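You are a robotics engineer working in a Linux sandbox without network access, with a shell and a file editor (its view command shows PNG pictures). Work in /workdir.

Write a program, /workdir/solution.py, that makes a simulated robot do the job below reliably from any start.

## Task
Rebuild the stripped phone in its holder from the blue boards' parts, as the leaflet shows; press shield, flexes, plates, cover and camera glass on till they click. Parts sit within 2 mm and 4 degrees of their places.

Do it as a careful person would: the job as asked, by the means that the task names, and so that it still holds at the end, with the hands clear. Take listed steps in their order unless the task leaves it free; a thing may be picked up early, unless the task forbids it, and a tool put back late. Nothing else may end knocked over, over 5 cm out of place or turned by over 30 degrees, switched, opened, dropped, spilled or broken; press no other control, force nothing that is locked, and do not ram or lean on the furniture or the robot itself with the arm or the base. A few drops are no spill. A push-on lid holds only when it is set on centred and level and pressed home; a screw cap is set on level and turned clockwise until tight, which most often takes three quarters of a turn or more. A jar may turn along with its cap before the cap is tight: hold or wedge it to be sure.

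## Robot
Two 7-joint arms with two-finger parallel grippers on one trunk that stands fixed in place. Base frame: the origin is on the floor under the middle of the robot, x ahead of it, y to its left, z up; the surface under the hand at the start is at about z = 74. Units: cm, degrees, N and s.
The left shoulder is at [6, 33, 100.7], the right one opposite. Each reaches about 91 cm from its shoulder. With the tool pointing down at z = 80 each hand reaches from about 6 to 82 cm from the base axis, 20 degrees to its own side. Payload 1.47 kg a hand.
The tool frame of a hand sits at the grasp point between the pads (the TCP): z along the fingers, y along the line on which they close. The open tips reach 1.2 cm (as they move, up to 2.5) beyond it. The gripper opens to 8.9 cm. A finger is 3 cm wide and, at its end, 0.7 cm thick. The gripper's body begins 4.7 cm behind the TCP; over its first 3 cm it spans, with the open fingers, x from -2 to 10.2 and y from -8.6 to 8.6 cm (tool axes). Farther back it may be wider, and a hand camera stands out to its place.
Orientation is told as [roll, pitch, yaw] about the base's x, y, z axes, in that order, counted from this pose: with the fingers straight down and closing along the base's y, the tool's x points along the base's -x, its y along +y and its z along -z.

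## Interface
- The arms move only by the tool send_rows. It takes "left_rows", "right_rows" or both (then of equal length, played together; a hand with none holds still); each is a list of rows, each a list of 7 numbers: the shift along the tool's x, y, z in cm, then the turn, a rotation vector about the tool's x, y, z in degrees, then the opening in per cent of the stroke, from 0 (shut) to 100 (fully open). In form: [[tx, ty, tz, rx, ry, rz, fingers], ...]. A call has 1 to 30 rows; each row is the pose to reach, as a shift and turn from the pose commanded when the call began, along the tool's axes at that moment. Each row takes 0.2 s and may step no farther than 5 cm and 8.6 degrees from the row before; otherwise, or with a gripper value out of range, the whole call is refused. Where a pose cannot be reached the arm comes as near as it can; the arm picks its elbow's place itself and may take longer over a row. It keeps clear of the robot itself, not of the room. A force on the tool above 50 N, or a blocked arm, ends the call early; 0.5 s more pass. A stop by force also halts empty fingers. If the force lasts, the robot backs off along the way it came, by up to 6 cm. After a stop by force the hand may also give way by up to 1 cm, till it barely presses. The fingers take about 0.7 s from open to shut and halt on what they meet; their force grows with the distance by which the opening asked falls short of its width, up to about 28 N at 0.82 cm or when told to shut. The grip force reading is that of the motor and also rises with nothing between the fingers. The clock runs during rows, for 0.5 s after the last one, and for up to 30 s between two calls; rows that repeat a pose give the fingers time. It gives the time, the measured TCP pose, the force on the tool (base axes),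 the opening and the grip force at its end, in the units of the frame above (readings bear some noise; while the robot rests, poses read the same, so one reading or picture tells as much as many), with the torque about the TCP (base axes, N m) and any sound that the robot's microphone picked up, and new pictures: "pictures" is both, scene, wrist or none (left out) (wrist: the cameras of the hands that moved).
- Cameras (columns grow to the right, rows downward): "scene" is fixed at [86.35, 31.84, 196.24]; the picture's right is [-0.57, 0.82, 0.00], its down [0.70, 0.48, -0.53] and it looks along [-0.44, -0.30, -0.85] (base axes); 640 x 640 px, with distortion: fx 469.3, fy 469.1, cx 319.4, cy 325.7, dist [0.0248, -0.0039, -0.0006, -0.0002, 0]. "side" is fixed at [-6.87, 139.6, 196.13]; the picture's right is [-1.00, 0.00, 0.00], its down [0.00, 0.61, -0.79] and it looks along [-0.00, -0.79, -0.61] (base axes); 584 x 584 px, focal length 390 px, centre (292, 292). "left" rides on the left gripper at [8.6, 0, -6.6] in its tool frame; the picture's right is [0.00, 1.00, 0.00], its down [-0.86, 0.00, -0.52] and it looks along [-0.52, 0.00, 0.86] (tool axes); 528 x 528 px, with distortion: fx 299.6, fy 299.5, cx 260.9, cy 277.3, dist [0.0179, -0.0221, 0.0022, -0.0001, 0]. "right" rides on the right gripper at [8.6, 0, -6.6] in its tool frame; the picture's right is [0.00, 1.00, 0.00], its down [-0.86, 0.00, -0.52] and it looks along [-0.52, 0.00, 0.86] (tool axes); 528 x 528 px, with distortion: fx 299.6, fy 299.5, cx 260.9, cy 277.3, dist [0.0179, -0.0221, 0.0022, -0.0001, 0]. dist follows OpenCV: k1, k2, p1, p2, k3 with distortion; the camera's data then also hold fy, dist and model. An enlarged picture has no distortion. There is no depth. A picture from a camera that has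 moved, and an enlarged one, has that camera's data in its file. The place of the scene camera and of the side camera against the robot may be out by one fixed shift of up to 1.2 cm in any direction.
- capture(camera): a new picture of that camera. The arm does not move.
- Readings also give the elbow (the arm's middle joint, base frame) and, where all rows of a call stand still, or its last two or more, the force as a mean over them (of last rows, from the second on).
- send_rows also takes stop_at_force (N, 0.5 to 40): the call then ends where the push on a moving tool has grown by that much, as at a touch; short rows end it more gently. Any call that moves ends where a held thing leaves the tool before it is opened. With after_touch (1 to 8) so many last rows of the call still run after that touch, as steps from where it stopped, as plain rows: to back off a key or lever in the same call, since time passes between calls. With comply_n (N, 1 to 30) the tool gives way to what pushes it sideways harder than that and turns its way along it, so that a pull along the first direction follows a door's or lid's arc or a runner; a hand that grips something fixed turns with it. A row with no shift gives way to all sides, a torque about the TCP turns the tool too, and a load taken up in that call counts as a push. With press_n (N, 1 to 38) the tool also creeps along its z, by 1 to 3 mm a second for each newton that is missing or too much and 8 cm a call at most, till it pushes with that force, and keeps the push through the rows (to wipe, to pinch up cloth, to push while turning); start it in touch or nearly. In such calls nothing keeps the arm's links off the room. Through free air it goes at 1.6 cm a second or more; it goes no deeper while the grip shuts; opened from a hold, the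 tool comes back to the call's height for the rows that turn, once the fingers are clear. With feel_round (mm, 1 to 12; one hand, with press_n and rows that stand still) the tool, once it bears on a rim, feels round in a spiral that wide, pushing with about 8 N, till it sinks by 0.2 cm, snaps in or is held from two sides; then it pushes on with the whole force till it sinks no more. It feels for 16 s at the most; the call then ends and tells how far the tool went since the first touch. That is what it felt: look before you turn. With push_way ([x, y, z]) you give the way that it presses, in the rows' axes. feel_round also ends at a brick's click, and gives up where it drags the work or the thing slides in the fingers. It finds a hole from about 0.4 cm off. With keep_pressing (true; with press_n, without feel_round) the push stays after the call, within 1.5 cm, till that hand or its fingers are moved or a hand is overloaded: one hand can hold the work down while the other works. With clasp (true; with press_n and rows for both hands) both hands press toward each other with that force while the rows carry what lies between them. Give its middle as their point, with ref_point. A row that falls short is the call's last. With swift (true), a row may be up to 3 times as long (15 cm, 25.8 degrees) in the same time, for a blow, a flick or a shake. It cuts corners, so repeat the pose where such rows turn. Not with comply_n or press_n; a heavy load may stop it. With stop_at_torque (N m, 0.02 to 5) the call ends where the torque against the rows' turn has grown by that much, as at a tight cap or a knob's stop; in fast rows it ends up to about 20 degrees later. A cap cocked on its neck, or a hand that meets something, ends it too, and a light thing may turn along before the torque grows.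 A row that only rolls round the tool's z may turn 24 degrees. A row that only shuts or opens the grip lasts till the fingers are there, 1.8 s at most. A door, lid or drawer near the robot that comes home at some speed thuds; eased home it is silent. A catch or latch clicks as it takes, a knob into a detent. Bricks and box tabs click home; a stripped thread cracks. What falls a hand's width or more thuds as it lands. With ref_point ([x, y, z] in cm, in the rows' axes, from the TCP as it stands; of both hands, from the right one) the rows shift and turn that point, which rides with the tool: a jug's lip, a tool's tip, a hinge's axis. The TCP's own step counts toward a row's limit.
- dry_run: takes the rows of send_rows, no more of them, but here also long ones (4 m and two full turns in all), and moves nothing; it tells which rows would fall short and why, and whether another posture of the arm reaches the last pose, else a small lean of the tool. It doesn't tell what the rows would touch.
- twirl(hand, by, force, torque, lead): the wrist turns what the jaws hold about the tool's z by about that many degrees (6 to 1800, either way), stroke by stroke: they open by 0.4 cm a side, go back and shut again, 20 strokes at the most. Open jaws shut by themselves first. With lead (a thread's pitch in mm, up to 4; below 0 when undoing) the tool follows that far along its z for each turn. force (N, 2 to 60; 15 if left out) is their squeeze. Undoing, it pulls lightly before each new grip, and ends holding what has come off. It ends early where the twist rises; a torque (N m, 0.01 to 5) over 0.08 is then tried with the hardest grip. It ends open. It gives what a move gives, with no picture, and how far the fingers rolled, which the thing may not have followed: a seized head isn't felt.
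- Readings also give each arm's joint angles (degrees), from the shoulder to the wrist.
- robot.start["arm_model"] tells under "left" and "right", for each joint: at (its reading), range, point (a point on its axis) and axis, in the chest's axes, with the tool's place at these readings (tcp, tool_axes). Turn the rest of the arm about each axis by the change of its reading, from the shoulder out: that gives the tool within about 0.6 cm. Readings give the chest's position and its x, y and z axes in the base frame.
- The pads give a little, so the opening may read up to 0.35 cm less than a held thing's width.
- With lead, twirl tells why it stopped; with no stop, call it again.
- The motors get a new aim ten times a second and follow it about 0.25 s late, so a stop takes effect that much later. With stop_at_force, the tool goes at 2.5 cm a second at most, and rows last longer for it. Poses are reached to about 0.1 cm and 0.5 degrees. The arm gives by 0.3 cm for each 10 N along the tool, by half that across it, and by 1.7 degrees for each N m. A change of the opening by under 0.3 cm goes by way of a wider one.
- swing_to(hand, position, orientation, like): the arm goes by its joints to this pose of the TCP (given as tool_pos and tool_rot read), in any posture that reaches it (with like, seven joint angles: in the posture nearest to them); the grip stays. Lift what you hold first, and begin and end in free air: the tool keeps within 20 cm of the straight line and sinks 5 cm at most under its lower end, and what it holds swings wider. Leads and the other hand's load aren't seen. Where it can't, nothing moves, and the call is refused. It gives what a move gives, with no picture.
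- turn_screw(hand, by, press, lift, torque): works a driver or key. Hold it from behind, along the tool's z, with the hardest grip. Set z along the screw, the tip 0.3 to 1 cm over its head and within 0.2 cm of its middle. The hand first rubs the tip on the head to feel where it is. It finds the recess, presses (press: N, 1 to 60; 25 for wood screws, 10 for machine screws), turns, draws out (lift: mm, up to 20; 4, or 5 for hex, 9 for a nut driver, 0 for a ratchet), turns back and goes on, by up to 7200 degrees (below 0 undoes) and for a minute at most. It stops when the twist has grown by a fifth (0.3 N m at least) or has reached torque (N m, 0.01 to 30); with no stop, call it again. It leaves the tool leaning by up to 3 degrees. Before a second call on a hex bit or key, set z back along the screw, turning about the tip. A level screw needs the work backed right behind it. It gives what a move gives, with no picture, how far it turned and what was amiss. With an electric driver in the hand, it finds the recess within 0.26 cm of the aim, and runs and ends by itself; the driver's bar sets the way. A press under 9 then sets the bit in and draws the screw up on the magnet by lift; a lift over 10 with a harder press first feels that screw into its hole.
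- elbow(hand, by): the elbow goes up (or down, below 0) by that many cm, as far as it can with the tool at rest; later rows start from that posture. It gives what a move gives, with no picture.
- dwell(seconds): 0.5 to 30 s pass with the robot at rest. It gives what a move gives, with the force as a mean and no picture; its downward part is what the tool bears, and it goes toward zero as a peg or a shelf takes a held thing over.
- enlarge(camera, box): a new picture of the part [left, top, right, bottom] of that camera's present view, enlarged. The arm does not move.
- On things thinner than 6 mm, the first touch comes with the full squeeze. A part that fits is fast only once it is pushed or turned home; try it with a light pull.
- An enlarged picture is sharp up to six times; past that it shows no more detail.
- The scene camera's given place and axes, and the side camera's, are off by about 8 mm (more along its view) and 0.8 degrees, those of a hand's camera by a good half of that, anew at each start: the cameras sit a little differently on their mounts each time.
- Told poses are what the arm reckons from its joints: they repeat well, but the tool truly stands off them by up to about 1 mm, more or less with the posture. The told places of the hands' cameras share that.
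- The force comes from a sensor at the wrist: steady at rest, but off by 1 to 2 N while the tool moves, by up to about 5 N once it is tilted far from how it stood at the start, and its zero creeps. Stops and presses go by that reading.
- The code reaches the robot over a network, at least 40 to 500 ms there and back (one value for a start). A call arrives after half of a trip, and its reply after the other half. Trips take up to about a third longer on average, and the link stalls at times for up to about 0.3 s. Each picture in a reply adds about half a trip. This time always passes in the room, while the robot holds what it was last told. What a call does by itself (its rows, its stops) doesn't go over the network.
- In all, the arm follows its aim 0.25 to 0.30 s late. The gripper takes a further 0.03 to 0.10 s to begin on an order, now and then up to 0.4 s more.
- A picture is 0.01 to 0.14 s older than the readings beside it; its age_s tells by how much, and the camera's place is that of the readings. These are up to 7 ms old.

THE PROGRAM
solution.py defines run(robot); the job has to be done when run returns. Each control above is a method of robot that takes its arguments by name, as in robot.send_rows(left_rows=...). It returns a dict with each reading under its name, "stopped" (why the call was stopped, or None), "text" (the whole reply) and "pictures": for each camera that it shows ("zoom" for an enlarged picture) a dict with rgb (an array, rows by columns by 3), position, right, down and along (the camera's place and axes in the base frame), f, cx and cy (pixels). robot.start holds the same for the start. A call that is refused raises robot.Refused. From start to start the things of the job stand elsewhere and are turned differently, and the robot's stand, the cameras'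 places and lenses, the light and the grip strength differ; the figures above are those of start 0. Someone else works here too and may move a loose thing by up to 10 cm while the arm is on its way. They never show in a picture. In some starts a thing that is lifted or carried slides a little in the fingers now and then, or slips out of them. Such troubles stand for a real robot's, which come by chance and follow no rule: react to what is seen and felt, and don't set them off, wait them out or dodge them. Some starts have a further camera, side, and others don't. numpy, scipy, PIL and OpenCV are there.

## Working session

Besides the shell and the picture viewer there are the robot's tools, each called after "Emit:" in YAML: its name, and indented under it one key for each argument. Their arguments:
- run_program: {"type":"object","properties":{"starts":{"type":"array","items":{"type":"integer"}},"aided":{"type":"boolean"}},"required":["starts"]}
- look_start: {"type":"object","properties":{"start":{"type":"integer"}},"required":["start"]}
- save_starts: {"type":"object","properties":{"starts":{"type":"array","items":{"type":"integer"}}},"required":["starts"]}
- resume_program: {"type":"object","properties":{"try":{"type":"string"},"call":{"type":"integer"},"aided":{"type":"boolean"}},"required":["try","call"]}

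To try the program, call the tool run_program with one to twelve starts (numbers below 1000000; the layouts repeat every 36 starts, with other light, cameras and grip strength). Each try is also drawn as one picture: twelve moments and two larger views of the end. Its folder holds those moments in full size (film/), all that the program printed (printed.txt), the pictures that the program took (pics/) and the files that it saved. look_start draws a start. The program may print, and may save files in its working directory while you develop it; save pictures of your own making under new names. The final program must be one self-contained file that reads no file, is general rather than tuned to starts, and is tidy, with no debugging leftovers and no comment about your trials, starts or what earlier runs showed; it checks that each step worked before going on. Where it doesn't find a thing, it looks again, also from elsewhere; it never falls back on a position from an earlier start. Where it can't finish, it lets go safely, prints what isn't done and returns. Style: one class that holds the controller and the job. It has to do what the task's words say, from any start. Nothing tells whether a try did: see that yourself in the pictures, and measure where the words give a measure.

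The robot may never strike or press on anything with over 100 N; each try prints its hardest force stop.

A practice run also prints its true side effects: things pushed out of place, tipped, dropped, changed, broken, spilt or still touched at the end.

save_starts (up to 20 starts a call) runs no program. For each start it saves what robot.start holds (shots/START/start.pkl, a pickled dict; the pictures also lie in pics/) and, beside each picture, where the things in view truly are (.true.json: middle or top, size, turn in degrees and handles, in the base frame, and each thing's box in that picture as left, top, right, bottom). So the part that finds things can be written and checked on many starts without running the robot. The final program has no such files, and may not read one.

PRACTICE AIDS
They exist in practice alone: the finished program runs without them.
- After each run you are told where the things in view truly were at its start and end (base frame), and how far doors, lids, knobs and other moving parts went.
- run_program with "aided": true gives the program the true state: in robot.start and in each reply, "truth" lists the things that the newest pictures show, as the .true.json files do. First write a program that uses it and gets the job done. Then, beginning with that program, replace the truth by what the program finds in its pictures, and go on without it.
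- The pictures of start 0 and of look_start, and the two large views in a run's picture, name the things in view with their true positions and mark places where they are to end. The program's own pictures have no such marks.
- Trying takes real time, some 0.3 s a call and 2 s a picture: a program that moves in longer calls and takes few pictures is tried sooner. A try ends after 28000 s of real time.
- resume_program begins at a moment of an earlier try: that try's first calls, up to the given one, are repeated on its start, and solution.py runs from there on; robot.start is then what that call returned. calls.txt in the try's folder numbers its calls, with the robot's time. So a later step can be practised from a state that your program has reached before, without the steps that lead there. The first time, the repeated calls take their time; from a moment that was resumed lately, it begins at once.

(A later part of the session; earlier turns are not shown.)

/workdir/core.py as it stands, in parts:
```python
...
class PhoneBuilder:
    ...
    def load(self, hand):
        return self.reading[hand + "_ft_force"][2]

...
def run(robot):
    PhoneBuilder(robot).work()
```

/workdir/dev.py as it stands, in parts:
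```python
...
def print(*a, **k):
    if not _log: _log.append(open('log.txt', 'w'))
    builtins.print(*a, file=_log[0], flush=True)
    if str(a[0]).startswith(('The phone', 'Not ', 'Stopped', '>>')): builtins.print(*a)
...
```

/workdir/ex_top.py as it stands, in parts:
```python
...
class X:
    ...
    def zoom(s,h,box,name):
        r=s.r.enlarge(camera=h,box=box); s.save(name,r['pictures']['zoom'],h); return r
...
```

Emit:
run_program:
  starts: [158,169,170,171,172,173,174,175,176,178,179,181]

```text
start 158: the program ran to its end; ended at 882 s after 563 calls; force stops 0; side effects: none; picture: runs/047_start158/film.png
truly, at the start (base frame, cm): green main board middle [65.8, 30.9, 75.5], turned -93.0 degrees; blue dock board middle [51.9, -8.3, 75.5], turned -95.0 degrees; ear speaker middle [58.3, 32.5, 75.5], turned -93.0 degrees; front camera middle [58.1, 28.4, 75.6], turned -93.0 degrees; main camera middle [57.9, 24.2, 75.7], turned -93.0 degrees; wide camera middle [61.7, 23.9, 75.7], turned -93.0 degrees; speaker box middle [51.4, -13.7, 75.6], turned -95.0 degrees; coin motor middle [51.0, -18.1, 75.5], turned -95.0 degrees; headphone jack middle [50.6, -22.1, 75.6], turned -95.0 degrees; slim battery middle [57.7, -10.3, 75.5], turned -95.0 degrees; charging coil middle [56.1, -20.4, 75.4], turned -95.0 degrees; chip shield middle [66.2, 24.9, 75.3], turned -93.0 degrees; long flex middle [63.3, -12.0, 75.2], turned -95.0 degrees; battery flex middle [61.0, -21.4, 75.2], turned -95.0 degrees; board cover plate middle [72.7, 29.7, 75.4], turned -93.0 degrees; dock cover plate middle [73.4, 23.9, 75.4], turned -93.0 degrees
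truly, at the end (base frame, cm): green main board middle [68.7, 12.4, 75.8], turned -90.0 degrees; main camera middle [71.5, 14.3, 76.0], turned -90.0 degrees; wide camera middle [71.5, 12.8, 76.0], turned -90.0 degrees; slim battery middle [69.2, 7.7, 75.9], turned -90.0 degrees; board cover plate middle [68.8, 13.0, 76.4], turned -90.0 degrees; dock cover plate middle [69.5, 3.2, 76.4], turned -90.0 degrees; purple back cover middle [69.5, 8.5, 76.1], turned -90.0 degrees; camera glass middle [71.5, 13.5, 76.7], turned -89.0 degrees; fingerprint reader middle [59.2, 42.3, 75.5], turned -90.0 degrees; stop sleeve middle [63.5, 40.1, 75.3], turned -90.0 degrees; small blue parts board middle [69.6, 27.7, 74.6], turned -93.0 degrees; thumb nut middle [68.2, 39.5, 75.2], turned -90.0 degrees; large blue parts board middle [62.7, -16.0, 75.0], turned -95.0 degrees; stop sleeve middle [63.5, 44.9, 75.3], turned -90.0 degrees; earpiece middle [59.2, 47.3, 75.5], turned -90.0 degrees; thumb nut middle [68.2, 44.7, 75.2], turned -90.0 degrees
The phone is rebuilt.

start 169: the program ran to its end; ended at 780 s after 570 calls; force stops 0; side effects: none; picture: runs/047_start169/film.png
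truly, at the start (base frame, cm): green main board middle [57.8, 29.2, 75.5], turned -82.0 degrees; blue dock board middle [55.2, -17.9, 75.5], turned -66.0 degrees; ear speaker middle [50.2, 29.4, 75.5], turned -82.0 degrees; front camera middle [50.8, 25.2, 75.6], turned -82.0 degrees; main camera middle [51.3, 21.1, 75.7], turned -82.0 degrees; wide camera middle [55.2, 21.6, 75.7], turned -82.0 degrees; speaker box middle [57.4, -22.8, 75.6], turned -66.0 degrees; coin motor middle [59.2, -26.8, 75.5], turned -66.0 degrees; headphone jack middle [60.9, -30.5, 75.6], turned -66.0 degrees; slim battery middle [61.3, -16.7, 75.5], turned -66.0 degrees; charging coil middle [64.8, -26.3, 75.4], turned -66.0 degrees; chip shield middle [59.4, 23.4, 75.3], turned -82.0 degrees; long flex middle [67.0, -15.4, 75.2], turned -66.0 degrees; battery flex middle [69.6, -24.8, 75.2], turned -66.0 degrees; board cover plate middle [64.9, 29.4, 75.4], turned -82.0 degrees; dock cover plate middle [66.6, 23.8, 75.4], turned -82.0 degrees
truly, at the end (base frame, cm): green main board middle [68.7, 12.4, 75.8], turned -90.0 degrees; main camera middle [71.5, 14.3, 76.0], turned -89.0 degrees; wide camera middle [71.5, 12.8, 76.0], turned -90.0 degrees; slim battery middle [69.2, 7.7, 75.9], turned -90.0 degrees; charging coil middle [68.2, 6.9, 76.2], turned -90.0 degrees; board cover plate middle [68.8, 13.0, 76.4], turned -89.0 degrees; dock cover plate middle [69.5, 3.2, 76.4], turned -89.0 degrees; purple back cover middle [69.5, 8.5, 76.1], turned -90.0 degrees; camera glass middle [71.4, 13.5, 76.7], turned -89.0 degrees; small blue parts board middle [62.2, 26.8, 74.6], turned -82.0 degrees; fingerprint reader middle [59.2, 42.3, 75.5], turned -90.0 degrees; stop sleeve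 middle [63.5, 40.1, 75.3], turned -90.0 degrees; thumb nut middle [68.2, 39.5, 75.2], turned -90.0 degrees; stop sleeve middle [63.5, 44.9, 75.3], turned -90.0 degrees; earpiece middle [59.2, 47.3, 75.5], turned -90.0 degrees; large blue parts board middle [68.4, -19.2, 75.0], turned -66.0 degrees
The phone is rebuilt.

start 170: the program ran to its end; ended at 2264 s after 1772 calls; force stops 3, the hardest at 62 N; side effects: none; picture: runs/047_start170/film.png
truly, at the start (base frame, cm): green main board middle [62.3, 30.5, 75.5], turned -84.0 degrees; blue dock board middle [60.6, -6.8, 75.5], turned -89.0 degrees; ear speaker middle [54.8, 30.9, 75.5], turned -84.0 degrees; front camera middle [55.2, 26.8, 75.6], turned -84.0 degrees; main camera middle [55.6, 22.6, 75.7], turned -84.0 degrees; wide camera middle [59.5, 23.0, 75.7], turned -84.0 degrees; speaker box middle [60.7, -12.2, 75.6], turned -89.0 degrees; coin motor middle [60.9, -16.6, 75.5], turned -89.0 degrees; headphone jack middle [60.9, -20.6, 75.6], turned -89.0 degrees; slim battery middle [66.7, -8.0, 75.5], turned -89.0 degrees; charging coil middle [66.2, -18.3, 75.4], turned -89.0 degrees; chip shield middle [63.8, 24.6, 75.3], turned -84.0 degrees; long flex middle [72.4, -9.1, 75.2], turned -89.0 degrees; battery flex middle [71.2, -18.7, 75.2], turned -89.0 degrees; board cover plate middle [69.4, 30.4, 75.4], turned -84.0 degrees; dock cover plate middle [71.0, 24.8, 75.4], turned -84.0 degrees
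truly, at the end (base frame, cm): green main board middle [68.7, 12.3, 75.8], turned -90.0 degrees; blue dock board middle [69.5, 3.1, 76.0], turned -88.0 degrees; ear speaker middle [69.3, 14.4, 75.9], turned -90.0 degrees; front camera middle [67.5, 14.4, 75.9], turned -90.0 degrees; main camera middle [71.4, 14.3, 76.0], turned -90.0 degrees; wide camera middle [71.5, 12.8, 76.0], turned -90.0 degrees; speaker box middle [60.7, -12.2, 75.6], turned -89.0 degrees; coin motor middle [43.3, 3.1, 74.5], turned -125.0 degrees; headphone jack middle [60.9, -20.6, 75.6], turned -89.0 degrees; slim battery middle [66.7, -8.0, 75.5], turned -89.0 degrees; charging coil middle [66.2, -18.3, 75.4], turned -89.0 degrees; chip shield middle [63.8, 24.6, 75.3], turned -84.0 degrees; long flex middle [72.4, -9.1, 75.2], turned -89.0 degrees; battery flex middle [71.2, -18.7, 75.2], turned -89.0 degrees; board cover plate middle [69.4, 30.4, 75.4], turned -84.0 degrees; dock cover plate middle [71.0, 24.8, 75.4], turned -84.0 degrees
Stopped: the coin motor is not found lying where it can be gripped
Not fitted: coin motor, headphone jack, speaker box, battery, chip shield, battery flex, long flex, charging coil, dock plate, board plate, back cover, camera glass

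start 171: the program ran to its end; ended at 763 s after 539 calls; force stops 0; side effects: none; picture: runs/047_start171/film.png
truly, at the start (base frame, cm): green main board middle [61.9, 18.4, 75.5], turned -80.0 degrees; blue dock board middle [55.4, -22.2, 75.5], turned -86.0 degrees; ear speaker middle [54.3, 18.3, 75.5], turned -80.0 degrees; front camera middle [55.1, 14.1, 75.6], turned -80.0 degrees; main camera middle [55.8, 10.0, 75.7], turned -80.0 degrees; wide camera middle [59.7, 10.7, 75.7], turned -80.0 degrees; speaker box middle [55.8, -27.6, 75.6], turned -86.0 degrees; coin motor middle [56.1, -32.0, 75.5], turned -86.0 degrees; headphone jack middle [56.4, -36.0, 75.6], turned -86.0 degrees; slim battery middle [61.5, -23.2, 75.5], turned -86.0 degrees; charging coil middle [61.5, -33.4, 75.4], turned -86.0 degrees; chip shield middle [63.8, 12.6, 75.3], turned -80.0 degrees; long flex middle [67.2, -24.0, 75.2], turned -86.0 degrees; battery flex middle [66.5, -33.6, 75.2], turned -86.0 degrees; board cover plate middle [69.0, 18.9, 75.4], turned -80.0 degrees; dock cover plate middle [71.0, 13.3, 75.4], turned -80.0 degrees
truly, at the end (base frame, cm): main camera middle [71.5, 4.3, 76.0], turned -91.0 degrees; wide camera middle [71.5, 2.8, 76.0], turned -90.0 degrees; slim battery middle [69.2, -2.3, 75.9], turned -90.0 degrees; charging coil middle [68.2, -3.0, 76.2], turned -90.0 degrees; board cover plate middle [68.8, 3.0, 76.4], turned -90.0 degrees; dock cover plate middle [69.5, -6.8, 76.4], turned -90.0 degrees; purple back cover middle [69.5, -1.5, 76.1], turned -90.0 degrees; camera glass middle [71.4, 3.5, 76.7], turned -90.0 degrees; fingerprint reader middle [59.2, 32.3, 75.5], turned -90.0 degrees; earpiece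 middle [59.2, 37.3, 75.5], turned -90.0 degrees; stop sleeve middle [63.5, 30.1, 75.3], turned -90.0 degrees; stop sleeve middle [63.5, 34.9, 75.3], turned -90.0 degrees; selfie camera middle [59.2, 42.3, 75.5], turned -90.0 degrees; stop sleeve middle [63.5, 39.7, 75.3], turned -90.0 degrees; thumb nut middle [68.2, 29.5, 75.2], turned -90.0 degrees; large blue parts board middle [67.3, -28.0, 75.0], turned -86.0 degrees
The phone is rebuilt.

start 172: the program ran to its end; ended at 828 s after 585 calls; force stops 0; side effects: none; picture: runs/047_start172/film.png
truly, at the start (base frame, cm): green main board middle [71.9, 23.6, 75.5], turned -88.0 degrees; blue dock board middle [56.4, -9.7, 75.5], turned -101.0 degrees; ear speaker middle [64.4, 24.5, 75.5], turned -88.0 degrees; front camera middle [64.5, 20.3, 75.6], turned -88.0 degrees; main camera middle [64.7, 16.1, 75.7], turned -88.0 degrees; wide camera middle [68.6, 16.3, 75.7], turned -88.0 degrees; speaker box middle [55.3, -15.0, 75.6], turned -101.0 degrees; coin motor middle [54.5, -19.3, 75.5], turned -101.0 degrees; headphone jack middle [53.7, -23.3, 75.6], turned -101.0 degrees; slim battery middle [62.0, -12.3, 75.5], turned -101.0 degrees; charging coil middle [59.3, -22.1, 75.4], turned -101.0 degrees; chip shield middle [73.0, 17.6, 75.3], turned -88.0 degrees; long flex middle [67.4, -14.6, 75.2], turned -101.0 degrees; battery flex middle [64.1, -23.7, 75.2], turned -101.0 degrees; board cover plate middle [78.9, 23.1, 75.4], turned -88.0 degrees; dock cover plate middle [80.2, 17.3, 75.4], turned -88.0 degrees
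truly, at the end (base frame, cm): main camera middle [76.5, 9.2, 76.0], turned -90.0 degrees; wide camera middle [76.5, 7.7, 76.0], turned -90.0 degrees; slim battery middle [74.2, 2.7, 75.9], turned -90.0 degrees; purple back cover middle [74.5, 3.4, 76.1], turned -90.0 degrees; camera glass middle [76.5, 8.4, 76.7], turned -89.0 degrees; fingerprint reader middle [64.2, 37.3, 75.5], turned -90.0 degrees; stop sleeve middle [68.5, 35.1, 75.3], turned -90.0 degrees; earpiece middle [64.2, 42.3, 75.5], turned -90.0 degrees; stop sleeve middle [68.5, 39.9, 75.3], turned -90.0 degrees; large blue parts board middle [66.4, -18.5, 75.0], turned -101.0 degrees; thumb nut middle [73.2, 34.5, 75.2], turned -90.0 degrees; stop sleeve middle [68.5, 44.7, 75.3], turned -90.0 degrees; thumb nut middle [73.2, 39.7, 75.2], turned -90.0 degrees; thumb nut middle [73.2, 44.9, 75.2], turned -90.0 degrees; stop sleeve middle [68.5, 49.5, 75.3], turned -90.0 degrees; small blue parts board middle [76.0, 20.8, 74.6], turned -88.0 degrees
The phone is rebuilt.

start 173: the program ran to its end; ended at 702 s after 548 calls; force stops 0; side effects: none; picture: runs/047_start173/film.png
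truly, at the start (base frame, cm): green main board middle [64.9, 24.9, 75.5], turned -83.0 degrees; blue dock board middle [64.5, -10.1, 75.5], turned -104.0 degrees; ear speaker middle [57.4, 25.2, 75.5], turned -83.0 degrees; front camera middle [57.9, 21.0, 75.6], turned -83.0 degrees; main camera middle [58.4, 16.9, 75.7], turned -83.0 degrees; wide camera middle [62.2, 17.3, 75.7], turned -83.0 degrees; speaker box middle [63.2, -15.3, 75.6], turned -104.0 degrees; coin motor middle [62.2, -19.6, 75.5], turned -104.0 degrees; headphone jack middle [61.2, -23.5, 75.6], turned -104.0 degrees; slim battery middle [70.0, -12.9, 75.5], turned -104.0 degrees; charging coil middle [66.9, -22.6, 75.4], turned -104.0 degrees; chip shield middle [66.5, 19.0, 75.3], turned -83.0 degrees; long flex middle [75.2, -15.4, 75.2], turned -104.0 degrees; battery flex middle [71.6, -24.4, 75.2], turned -104.0 degrees; board cover plate middle [72.0, 24.9, 75.4], turned -83.0 degrees; dock cover plate middle [73.7, 19.3, 75.4], turned -83.0 degrees
truly, at the end (base frame, cm): green main board middle [73.7, 7.4, 75.8], turned -90.0 degrees; main camera middle [76.4, 9.3, 76.0], turned -90.0 degrees; wide camera middle [76.4, 7.8, 76.0], turned -90.0 degrees; slim battery middle [74.1, 2.7, 75.9], turned -90.0 degrees; board cover plate middle [73.7, 8.0, 76.4], turned -90.0 degrees; dock cover plate middle [74.5, -1.8, 76.4], turned -90.0 degrees; purple back cover middle [74.5, 3.5, 76.1], turned -90.0 degrees; camera glass middle [76.4, 8.5, 76.7], turned -90.0 degrees; fingerprint reader middle [64.2, 37.3, 75.5], turned -90.0 degrees; stop sleeve middle [68.5, 35.1, 75.3], turned -90.0 degrees; earpiece middle [64.2, 42.3, 75.5], turned -90.0 degrees; stop sleeve middle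 [68.5, 39.9, 75.3], turned -90.0 degrees; small blue parts board middle [69.3, 22.4, 74.6], turned -83.0 degrees; thumb nut middle [73.2, 34.5, 75.2], turned -90.0 degrees; selfie camera middle [64.2, 47.3, 75.5], turned -90.0 degrees; stop sleeve middle [68.5, 44.7, 75.3], turned -90.0 degrees
The phone is rebuilt.

start 174: the program ran to its end; ended at 686 s after 553 calls; force stops 0; side effects: none; picture: runs/047_start174/film.png
truly, at the start (base frame, cm): green main board middle [67.4, 29.2, 75.5], turned -84.0 degrees; blue dock board middle [60.4, -5.1, 75.5], turned -112.0 degrees; ear speaker middle [59.8, 29.6, 75.5], turned -84.0 degrees; front camera middle [60.3, 25.4, 75.6], turned -84.0 degrees; main camera middle [60.7, 21.3, 75.7], turned -84.0 degrees; wide camera middle [64.6, 21.6, 75.7], turned -84.0 degrees; speaker box middle [58.4, -10.1, 75.6], turned -112.0 degrees; coin motor middle [56.8, -14.2, 75.5], turned -112.0 degrees; headphone jack middle [55.4, -17.9, 75.6], turned -112.0 degrees; slim battery middle [65.5, -8.6, 75.5], turned -112.0 degrees; charging coil middle [61.1, -17.8, 75.4], turned -112.0 degrees; chip shield middle [68.8, 23.3, 75.3], turned -84.0 degrees; long flex middle [70.4, -11.8, 75.2], turned -112.0 degrees; battery flex middle [65.5, -20.2, 75.2], turned -112.0 degrees; board cover plate middle [74.5, 29.1, 75.4], turned -84.0 degrees; dock cover plate middle [76.0, 23.4, 75.4], turned -84.0 degrees
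truly, at the end (base frame, cm): green main board middle [73.7, 12.4, 75.8], turned -90.0 degrees; main camera middle [76.4, 14.2, 76.0], turned -90.0 degrees; wide camera middle [76.4, 12.8, 76.0], turned -89.0 degrees; slim battery middle [74.1, 7.7, 75.9], turned -90.0 degrees; board cover plate middle [73.7, 13.0, 76.4], turned -89.0 degrees; dock cover plate middle [74.5, 3.2, 76.4], turned -90.0 degrees; purple back cover middle [74.5, 8.5, 76.1], turned -90.0 degrees; camera glass middle [76.4, 13.5, 76.7], turned -88.0 degrees; fingerprint reader middle [64.2, 42.3, 75.5], turned -90.0 degrees; stop sleeve middle [68.5, 40.1, 75.3], turned -90.0 degrees; small blue parts board middle [71.7, 26.6, 74.6], turned -84.0 degrees; earpiece middle [64.2, 47.3, 75.5], turned -90.0 degrees; stop sleeve middle [68.5, 44.9, 75.3], turned -90.0 degrees; thumb nut middle [73.2, 39.5, 75.2], turned -90.0 degrees; large blue parts board middle [68.7, -15.5, 75.0], turned -112.0 degrees; thumb nut middle [73.2, 44.7, 75.2], turned -90.0 degrees
The phone is rebuilt.

start 175: the program ran to its end; ended at 788 s after 569 calls; force stops 0; side effects: none; picture: runs/047_start175/film.png
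truly, at the start (base frame, cm): green main board middle [65.3, 31.3, 75.5], turned -88.0 degrees; blue dock board middle [52.7, -9.7, 75.5], turned -98.0 degrees; ear speaker middle [57.7, 32.2, 75.5], turned -88.0 degrees; front camera middle [57.9, 28.0, 75.6], turned -88.0 degrees; main camera middle [58.1, 23.8, 75.7], turned -88.0 degrees; wide camera middle [62.0, 23.9, 75.7], turned -88.0 degrees; speaker box middle [52.0, -15.0, 75.6], turned -98.0 degrees; coin motor middle [51.4, -19.4, 75.5], turned -98.0 degrees; headphone jack middle [50.8, -23.4, 75.6], turned -98.0 degrees; slim battery middle [58.4, -11.9, 75.5], turned -98.0 degrees; charging coil middle [56.4, -21.9, 75.4], turned -98.0 degrees; chip shield middle [66.3, 25.3, 75.3], turned -88.0 degrees; long flex middle [63.9, -13.9, 75.2], turned -98.0 degrees; battery flex middle [61.2, -23.2, 75.2], turned -98.0 degrees; board cover plate middle [72.3, 30.7, 75.4], turned -88.0 degrees; dock cover plate middle [73.5, 25.0, 75.4], turned -88.0 degrees
truly, at the end (base frame, cm): green main board middle [68.7, 12.3, 75.8], turned -90.0 degrees; main camera middle [71.4, 14.2, 76.0], turned -90.0 degrees; wide camera middle [71.4, 12.7, 76.0], turned -90.0 degrees; slim battery middle [69.2, 7.6, 75.9], turned -90.0 degrees; board cover plate middle [68.7, 12.9, 76.4], turned -89.0 degrees; dock cover plate middle [69.5, 3.2, 76.4], turned -91.0 degrees; purple back cover middle [69.5, 8.5, 76.1], turned -90.0 degrees; camera glass middle [71.4, 13.4, 76.7], turned -90.0 degrees; fingerprint reader middle [59.2, 42.3, 75.5], turned -90.0 degrees; stop sleeve middle [63.5, 40.1, 75.3], turned -90.0 degrees; large blue parts board middle [63.2, -17.8, 75.0], turned -98.0 degrees; small blue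 parts board middle [69.4, 28.4, 74.6], turned -88.0 degrees; thumb nut middle [68.2, 39.5, 75.2], turned -90.0 degrees; stop sleeve middle [63.5, 44.9, 75.3], turned -90.0 degrees; earpiece middle [59.2, 47.3, 75.5], turned -90.0 degrees; thumb nut middle [68.2, 44.7, 75.2], turned -90.0 degrees
The phone is rebuilt.

start 176: the program ran to its end; ended at 738 s after 599 calls; force stops 0; side effects: none; picture: runs/047_start176/film.png
truly, at the start (base frame, cm): green main board middle [66.3, 29.6, 75.5], turned -84.0 degrees; blue dock board middle [54.7, -11.4, 75.5], turned -89.0 degrees; ear speaker middle [58.7, 30.0, 75.5], turned -84.0 degrees; front camera middle [59.2, 25.9, 75.6], turned -84.0 degrees; main camera middle [59.6, 21.7, 75.7], turned -84.0 degrees; wide camera middle [63.5, 22.1, 75.7], turned -84.0 degrees; speaker box middle [54.8, -16.8, 75.6], turned -89.0 degrees; coin motor middle [54.8, -21.2, 75.5], turned -89.0 degrees; headphone jack middle [54.9, -25.2, 75.6], turned -89.0 degrees; slim battery middle [60.7, -12.7, 75.5], turned -89.0 degrees; charging coil middle [60.2, -22.9, 75.4], turned -89.0 degrees; chip shield middle [67.7, 23.8, 75.3], turned -84.0 degrees; long flex middle [66.4, -13.8, 75.2], turned -89.0 degrees; battery flex middle [65.2, -23.4, 75.2], turned -89.0 degrees; board cover plate middle [73.4, 29.6, 75.4], turned -84.0 degrees; dock cover plate middle [75.0, 23.9, 75.4], turned -84.0 degrees
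truly, at the end (base frame, cm): green main board middle [68.7, 12.4, 75.8], turned -90.0 degrees; main camera middle [71.5, 14.3, 76.0], turned -90.0 degrees; wide camera middle [71.5, 12.8, 76.0], turned -90.0 degrees; slim battery middle [69.2, 7.7, 75.9], turned -90.0 degrees; charging coil middle [68.2, 7.0, 76.2], turned -90.0 degrees; board cover plate middle [68.8, 13.0, 76.4], turned -89.0 degrees; dock cover plate middle [69.5, 3.2, 76.4], turned -90.0 degrees; purple back cover middle [69.5, 8.5, 76.1], turned -90.0 degrees; camera glass middle [71.4, 13.5, 76.7], turned -89.0 degrees; fingerprint reader middle [59.2, 42.3, 75.5], turned -90.0 degrees; stop sleeve middle [63.5, 40.1, 75.3], turned -90.0 degrees; thumb nut middle [68.2, 39.5, 75.2], turned -90.0 degrees; stop sleeve middle [63.5, 44.9, 75.3], turned -90.0 degrees; earpiece middle [59.2, 47.3, 75.5], turned -90.0 degrees; small blue parts board middle [70.6, 27.1, 74.6], turned -84.0 degrees; large blue parts board middle [66.3, -17.8, 75.0], turned -89.0 degrees
The phone is rebuilt.

start 178: the program ran to its end; ended at 907 s after 540 calls; force stops 0; side effects: none; picture: runs/047_start178/film.png
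truly, at the start (base frame, cm): green main board middle [63.3, 20.2, 75.5], turned -83.0 degrees; blue dock board middle [55.6, -19.7, 75.5], turned -88.0 degrees; ear speaker middle [55.7, 20.5, 75.5], turned -83.0 degrees; front camera middle [56.2, 16.3, 75.6], turned -83.0 degrees; main camera middle [56.7, 12.2, 75.7], turned -83.0 degrees; wide camera middle [60.5, 12.6, 75.7], turned -83.0 degrees; speaker box middle [55.8, -25.1, 75.6], turned -88.0 degrees; coin motor middle [56.0, -29.5, 75.5], turned -88.0 degrees; headphone jack middle [56.2, -33.5, 75.6], turned -88.0 degrees; slim battery middle [61.7, -20.8, 75.5], turned -88.0 degrees; charging coil middle [61.4, -31.1, 75.4], turned -88.0 degrees; chip shield middle [64.8, 14.3, 75.3], turned -83.0 degrees; long flex middle [67.4, -21.8, 75.2], turned -88.0 degrees; battery flex middle [66.4, -31.4, 75.2], turned -88.0 degrees; board cover plate middle [70.3, 20.2, 75.4], turned -83.0 degrees; dock cover plate middle [72.0, 14.6, 75.4], turned -83.0 degrees
truly, at the end (base frame, cm): green main board middle [68.7, 2.4, 75.8], turned -90.0 degrees; main camera middle [71.4, 4.3, 76.0], turned -90.0 degrees; wide camera middle [71.4, 2.7, 76.0], turned -90.0 degrees; slim battery middle [69.1, -2.3, 75.9], turned -90.0 degrees; charging coil middle [68.2, -3.1, 76.2], turned -90.0 degrees; long flex middle [69.8, -2.3, 76.0], turned -90.0 degrees; board cover plate middle [68.7, 3.0, 76.4], turned -90.0 degrees; dock cover plate middle [69.5, -6.8, 76.4], turned -89.0 degrees; purple back cover middle [69.5, -1.5, 76.1], turned -90.0 degrees; camera glass middle [71.4, 3.5, 76.7], turned -90.0 degrees; fingerprint reader middle [59.2, 32.3, 75.5], turned -90.0 degrees; earpiece middle [59.2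, 37.3, 75.5], turned -90.0 degrees; stop sleeve middle [63.5, 30.1, 75.3], turned -90.0 degrees; stop sleeve middle [63.5, 34.9, 75.3], turned -90.0 degrees; selfie camera middle [59.2, 42.3, 75.5], turned -90.0 degrees; stop sleeve middle [63.5, 39.7, 75.3], turned -90.0 degrees
The phone is rebuilt.

start 179: the program ran to its end; ended at 822 s after 567 calls; force stops 0; side effects: none; picture: runs/047_start179/film.png
truly, at the start (base frame, cm): green main board middle [60.1, 29.8, 75.5], turned -86.0 degrees; blue dock board middle [48.8, -9.3, 75.5], turned -86.0 degrees; ear speaker middle [52.6, 30.5, 75.5], turned -86.0 degrees; front camera middle [52.9, 26.3, 75.6], turned -86.0 degrees; main camera middle [53.1, 22.1, 75.7], turned -86.0 degrees; wide camera middle [57.0, 22.4, 75.7], turned -86.0 degrees; speaker box middle [49.2, -14.7, 75.6], turned -86.0 degrees; coin motor middle [49.5, -19.1, 75.5], turned -86.0 degrees; headphone jack middle [49.7, -23.1, 75.6], turned -86.0 degrees; slim battery middle [54.9, -10.3, 75.5], turned -86.0 degrees; charging coil middle [54.9, -20.5, 75.4], turned -86.0 degrees; chip shield middle [61.3, 23.9, 75.3], turned -86.0 degrees; long flex middle [60.6, -11.1, 75.2], turned -86.0 degrees; battery flex middle [59.9, -20.8, 75.2], turned -86.0 degrees; board cover plate middle [67.2, 29.5, 75.4], turned -86.0 degrees; dock cover plate middle [68.6, 23.8, 75.4], turned -86.0 degrees
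truly, at the end (base frame, cm): green main board middle [68.7, 12.4, 75.8], turned -91.0 degrees; main camera middle [71.5, 14.3, 76.0], turned -89.0 degrees; wide camera middle [71.5, 12.8, 76.0], turned -90.0 degrees; slim battery middle [69.1, 7.7, 75.9], turned -90.0 degrees; board cover plate middle [68.8, 13.0, 76.4], turned -90.0 degrees; dock cover plate middle [69.5, 3.2, 76.4], turned -90.0 degrees; purple back cover middle [69.5, 8.5, 76.1], turned -90.0 degrees; camera glass middle [71.4, 13.5, 76.7], turned -90.0 degrees; small blue parts board middle [64.3, 27.1, 74.6], turned -86.0 degrees; fingerprint reader middle [59.2, 42.3, 75.5], turned -90.0 degrees; stop sleeve middle [63.5, 40.1, 75.3], turned -90.0 degrees; thumb nut middle [68.2, 39.5, 75.2], turned -90.0 degrees; large blue parts board middle [60.7, -15.1, 75.0], turned -86.0 degrees; stop sleeve middle [63.5, 44.9, 75.3], turned -90.0 degrees; earpiece middle [59.2, 47.3, 75.5], turned -90.0 degrees; thumb nut middle [68.2, 44.7, 75.2], turned -90.0 degrees
The phone is rebuilt.

start 181: the program ran to its end; ended at 648 s after 540 calls; force stops 0; side effects: none; picture: runs/047_start181/film.png
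truly, at the start (base frame, cm): green main board middle [66.5, 30.6, 75.5], turned -85.0 degrees; blue dock board middle [58.2, -6.2, 75.5], turned -116.0 degrees; ear speaker middle [58.9, 31.2, 75.5], turned -85.0 degrees; front camera middle [59.3, 27.0, 75.6], turned -85.0 degrees; main camera middle [59.6, 22.8, 75.7], turned -85.0 degrees; wide camera middle [63.5, 23.1, 75.7], turned -85.0 degrees; speaker box middle [55.8, -11.1, 75.6], turned -116.0 degrees; coin motor middle [53.8, -15.0, 75.5], turned -116.0 degrees; headphone jack middle [52.1, -18.6, 75.6], turned -116.0 degrees; slim battery middle [63.0, -10.1, 75.5], turned -116.0 degrees; charging coil middle [57.8, -19.0, 75.4], turned -116.0 degrees; chip shield middle [67.8, 24.7, 75.3], turned -85.0 degrees; long flex middle [67.5, -13.8, 75.2], turned -116.0 degrees; battery flex middle [62.0, -21.7, 75.2], turned -116.0 degrees; board cover plate middle [73.6, 30.3, 75.4], turned -85.0 degrees; dock cover plate middle [75.0, 24.6, 75.4], turned -85.0 degrees
truly, at the end (base frame, cm): green main board middle [68.7, 12.3, 75.8], turned -90.0 degrees; main camera middle [71.5, 14.2, 76.0], turned -90.0 degrees; wide camera middle [71.5, 12.7, 76.0], turned -90.0 degrees; slim battery middle [69.1, 7.7, 75.9], turned -90.0 degrees; board cover plate middle [68.7, 12.9, 76.4], turned -88.0 degrees; dock cover plate middle [69.5, 3.2, 76.4], turned -90.0 degrees; purple back cover middle [69.5, 8.5, 76.1], turned -90.0 degrees; camera glass middle [71.4, 13.5, 76.7], turned -90.0 degrees; fingerprint reader middle [59.2, 42.3, 75.5], turned -90.0 degrees; stop sleeve middle [63.5, 40.1, 75.3], turned -90.0 degrees; thumb nut middle [68.2, 39.5, 75.2], turned -90.0 degrees; stop sleeve middle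 [63.5, 44.9, 75.3], turned -90.0 degrees; earpiece middle [59.2, 47.3, 75.5], turned -90.0 degrees; small blue parts board middle [70.7, 27.9, 74.6], turned -85.0 degrees; large blue parts board middle [65.6, -17.2, 75.0], turned -116.0 degrees; thumb nut middle [68.2, 44.7, 75.2], turned -90.0 degrees
The phone is rebuilt.
```

```bash
cd /workdir; ls runs/047_start170 runs/047_start170/film; ls runs/047_start170/pics | wc -l; head -5 runs/047_start170/calls.txt | cut -c1-300; grep -n -i "stop" runs/047_start170/calls.txt | grep -v stop_at_force | cut -c1-260 | head -20; cat runs/047_start170/printed.txt
```

```text
runs/047_start170:
calls.txt
film
film.png
pics
printed.txt
solution.py

runs/047_start170/film:
00_0s.png
01_48s.png
02_114s.png
03_189s.png
04_364s.png
05_568s.png
06_776s.png
07_960s.png
08_1328s.png
09_1639s.png
10_2126s.png
11_2264s.png
788
1 4.5 s swing_to
2 5.8 s send_rows
3 5.8 s enlarge
4 6.8 s capture
5 12.8 s swing_to
Stopped: the coin motor is not found lying where it can be gripped
Not fitted: coin motor, headphone jack, speaker box, battery, chip shield, battery flex, long flex, charging coil, dock plate, board plate, back cover, camera glass
```

View /workdir/runs/047_start170/film.png

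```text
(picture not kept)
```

```bash
cd /workdir; cat mont.py; python3 - <<'EOF'
import json,glob,re
import numpy as np
fs=sorted(glob.glob('runs/047_start170/pics/*.json'),key=lambda f:int(re.findall(r'(\d+)_',f.split('/')[-1])[0]))
print(json.load(open(fs[10])))
for f in fs:
    j=json.load(open(f)); n=f.split('/')[-1][:-5]
    if 'zoom' not in n: print(n, np.round(j['position'],1), end=' | ')
print()
EOF
awk '{print $4}' runs/047_start170/calls.txt | sort | uniq -c; grep -n -v -E "(send_rows|swing_to|enlarge|capture|dry_run)$" runs/047_start170/calls.txt | head -60
```

```text
# python3 mont.py cols size files...
import sys,cv2,numpy as np,os
c,s=int(sys.argv[1]),int(sys.argv[2]); ims=[]
for f in [f for f in sys.argv[3:] if not f.endswith('.pkl')]:
    im=cv2.imread(f)
    for k in range(max(1,round(im.shape[1]/im.shape[0]))):
        w=im.shape[0]; a=cv2.resize(im[:,k*w:(k+1)*w] if im.shape[1]>=1.9*w else im,(s,s),interpolation=cv2.INTER_AREA); cv2.putText(a,os.path.basename(f)[:-4],(3,14),0,.5,(0,255,255),1); ims.append(a)
ims+=[ims[0]*0]*(-len(ims)%c)
cv2.imwrite('/workdir/tmp/a.png',np.vstack([np.hstack(ims[i:i+c]) for i in range(0,len(ims),c)]))
{'position': [69.88, 8.02, 90.85], 'right': [-0.0045, -1.0, 0.0013], 'down': [-0.9707, 0.004, -0.2406], 'along': [0.2406, -0.0023, -0.9707], 'f': 451.4, 'cx': 283.7, 'cy': 156.0, 'age_s': 0.03}
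000_left [ 34.8  15.9 112.5] | 000_scene [ 10.8 138.9 146. ] | 000_side [ 96.2  80.5 216.4] | 000_right [ 34.  -18.  109.7] | 005_left [ 64.1  18.1 107.8] | 010_right [ 64.1 -18.  107.9] | 034_right [ 56.2  -2.4 111. ] | 057_left [ 50.7  18.5 110.9] | 061_left [ 50.7  18.5 111. ] | 093_right [ 56.2  -2.4 111. ] | 123_left [ 50.6  18.4 111. ] | 151_left [ 50.7  18.4 110.9] | 179_left [ 50.7  18.4 111. ] | 207_left [ 50.6  18.4 111. ] | 235_right [ 56.2  -2.4 111. ] | 264_right [ 56.1  -2.4 111. ] | 289_right [ 56.2  -2.3 111. ] | 317_right [ 56.1  -2.4 111. ] | 385_right [ 56.1  -2.4 111. ] | 447_left [ 50.8  18.5 111. ] | 474_right [ 56.1  -2.4 111. ] | 539_right [ 56.1  -2.4 111.1] | 606_left [ 50.7  18.5 111. ] | 634_right [ 56.2  -2.3 111. ] | 693_right [ 56.2  -2.3 111. ] | 754_left [ 50.7  18.5 111. ] | 787_right [ 56.2  -2.3 111. ] | 868_right [ 56.2  -2.3 111.1] | 939_left [ 50.7  18.4 111. ] | 967_right [ 56.2  -2.4 111. ] | 1023_right [ 56.2  -2.3 111. ] | 1084_left [56.3 24.5 92.8] | 1164_right [ 56.2  -2.3 111. ] | 1249_right [ 56.2  -2.3 111. ] | 1321_right [ 56.2  -2.4 111.1] | 1389_left [ 50.7  18.5 111. ] | 1421_right [ 56.2  -2.4 111. ] | 1477_right [ 56.2  -2.3 111.1] | 1539_left [ 50.7  18.4 111. ] | 1586_right [ 56.2  -2.3 111. ] | 1654_right [ 56.2  -2.3 111. ] | 1681_right [ 56.2  -2.4 111. ] | 1744_right [ 56.2  -2.4 111. ] | 1798_left [ 50.7  18.5 111. ] | 
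     40 capture
      9 dry_run
    350 enlarge
    782 send_rows
    435 swing_to
```

```bash
cd /workdir; cd runs/047_start170/pics; python3 ../../../mont.py 6 260 $(ls *.png | awk -F_ '$1>=235 && $1<=385' | sort -n); ls *.png | awk -F_ '$1>=235 && $1<=385' | wc -l; cp /workdir/tmp/a.png /workdir/tmp/b.png; python3 ../../../mont.py 3 528 235_right.png 264_right.png 289_right.png 317_right.png 787_right.png 1744_right.png
```

```text
35
```

View /workdir/tmp/b.png

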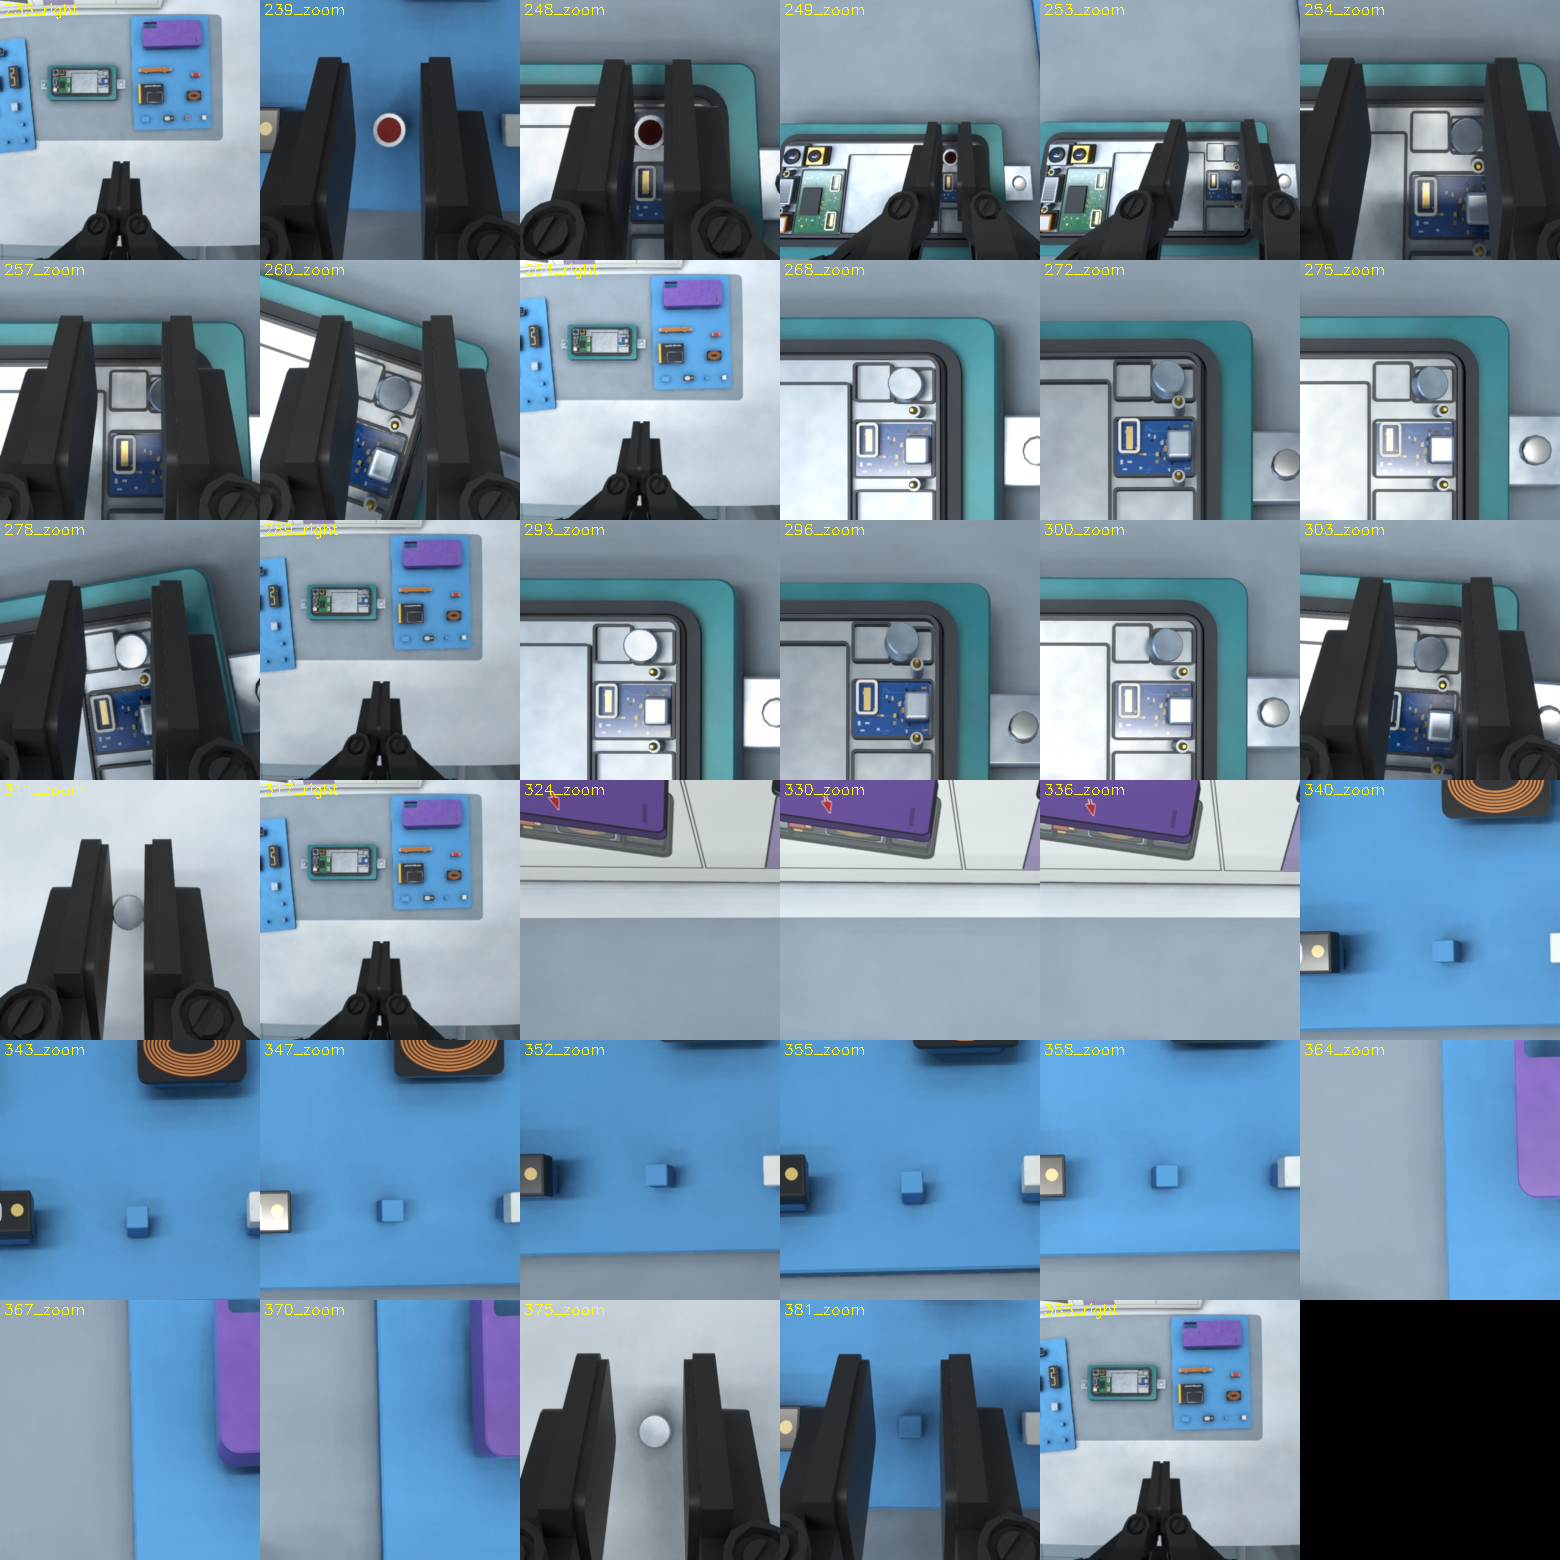

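View /workdir/tmp/a.png

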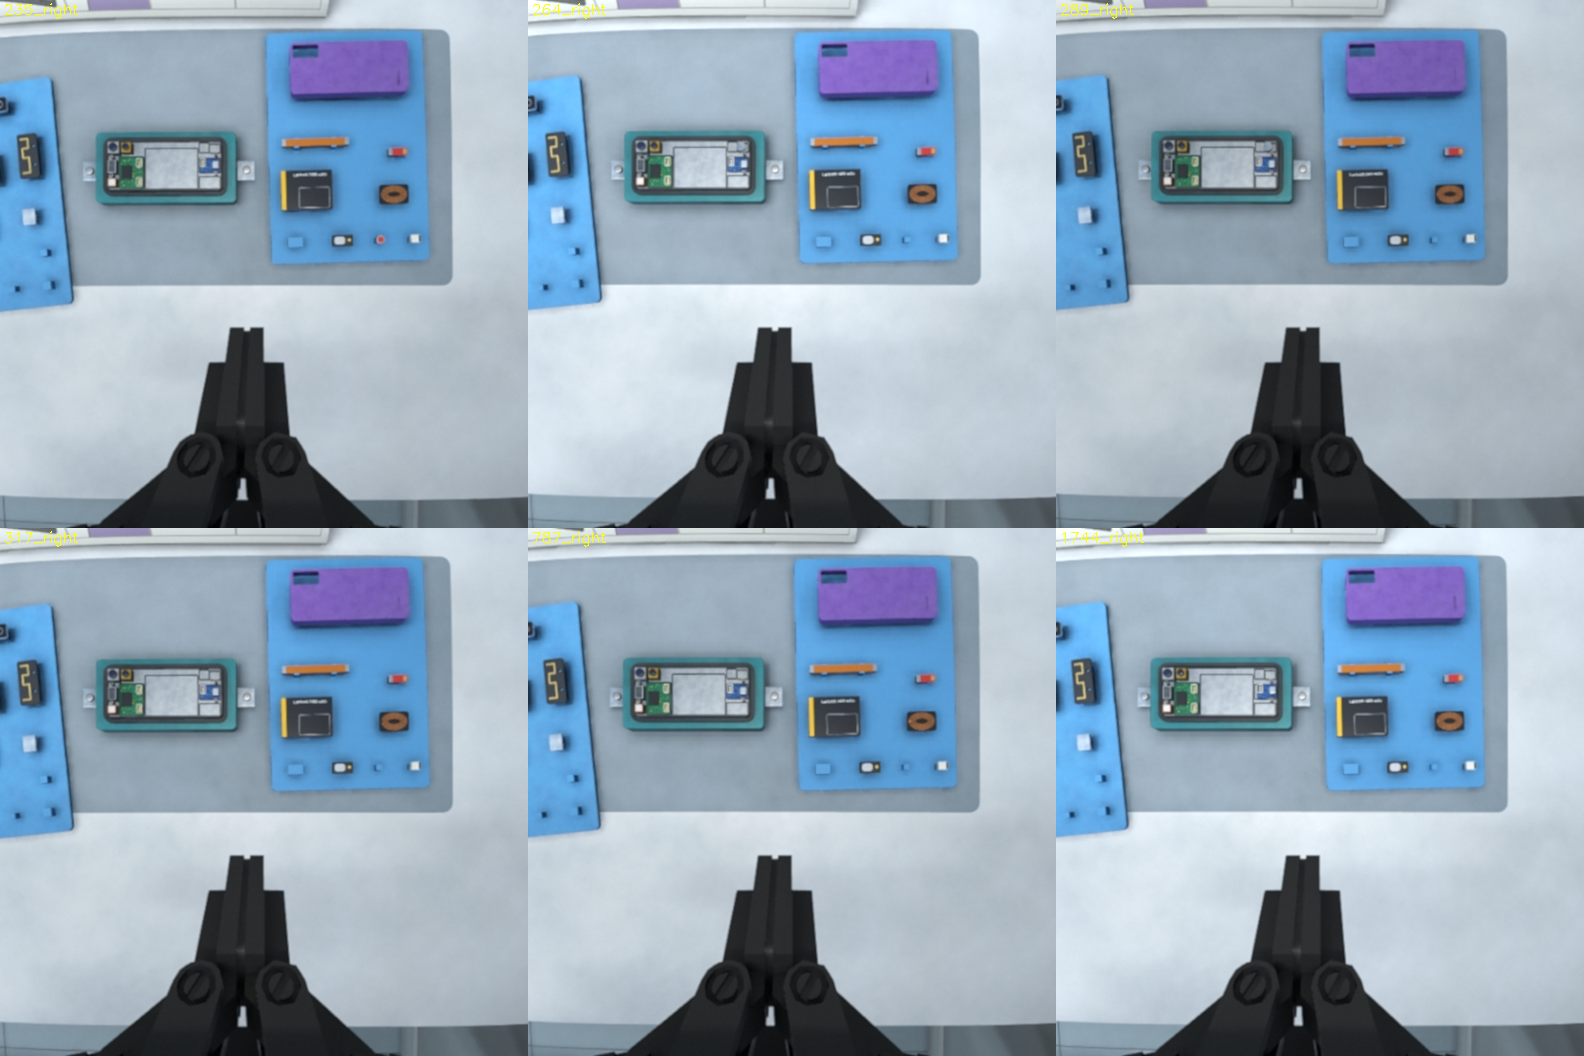

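```bash
cd /workdir; python3 - <<'EOF'
import json,glob,re,subprocess
import numpy as np
fs=sorted(glob.glob('runs/047_start170/pics/*zoom.json'),key=lambda f:int(re.findall(r'(\d+)_',f.split('/')[-1])[0]))
sel=[]
for f in fs:
    j=json.load(open(f)); n=int(f.split('/')[-1].split('_')[0])
    if n>385 and j['along'][2]>-0.995: sel.append(f[:-4]+'png')
print(len(sel))
subprocess.run(['python3','mont.py','10','170']+sel[:100])
EOF
grep -c . runs/047_start170/calls.txt; sed -n 20,30p runs/047_start170/calls.txt
```

```text
79
1616
20 33.7 s send_rows
21 34.5 s swing_to
22 37.0 s send_rows
23 38.1 s send_rows
24 39.5 s send_rows
25 41.2 s swing_to
26 42.2 s send_rows
27 42.3 s capture
28 44.0 s swing_to
29 45.8 s swing_to
30 47.8 s send_rows
```

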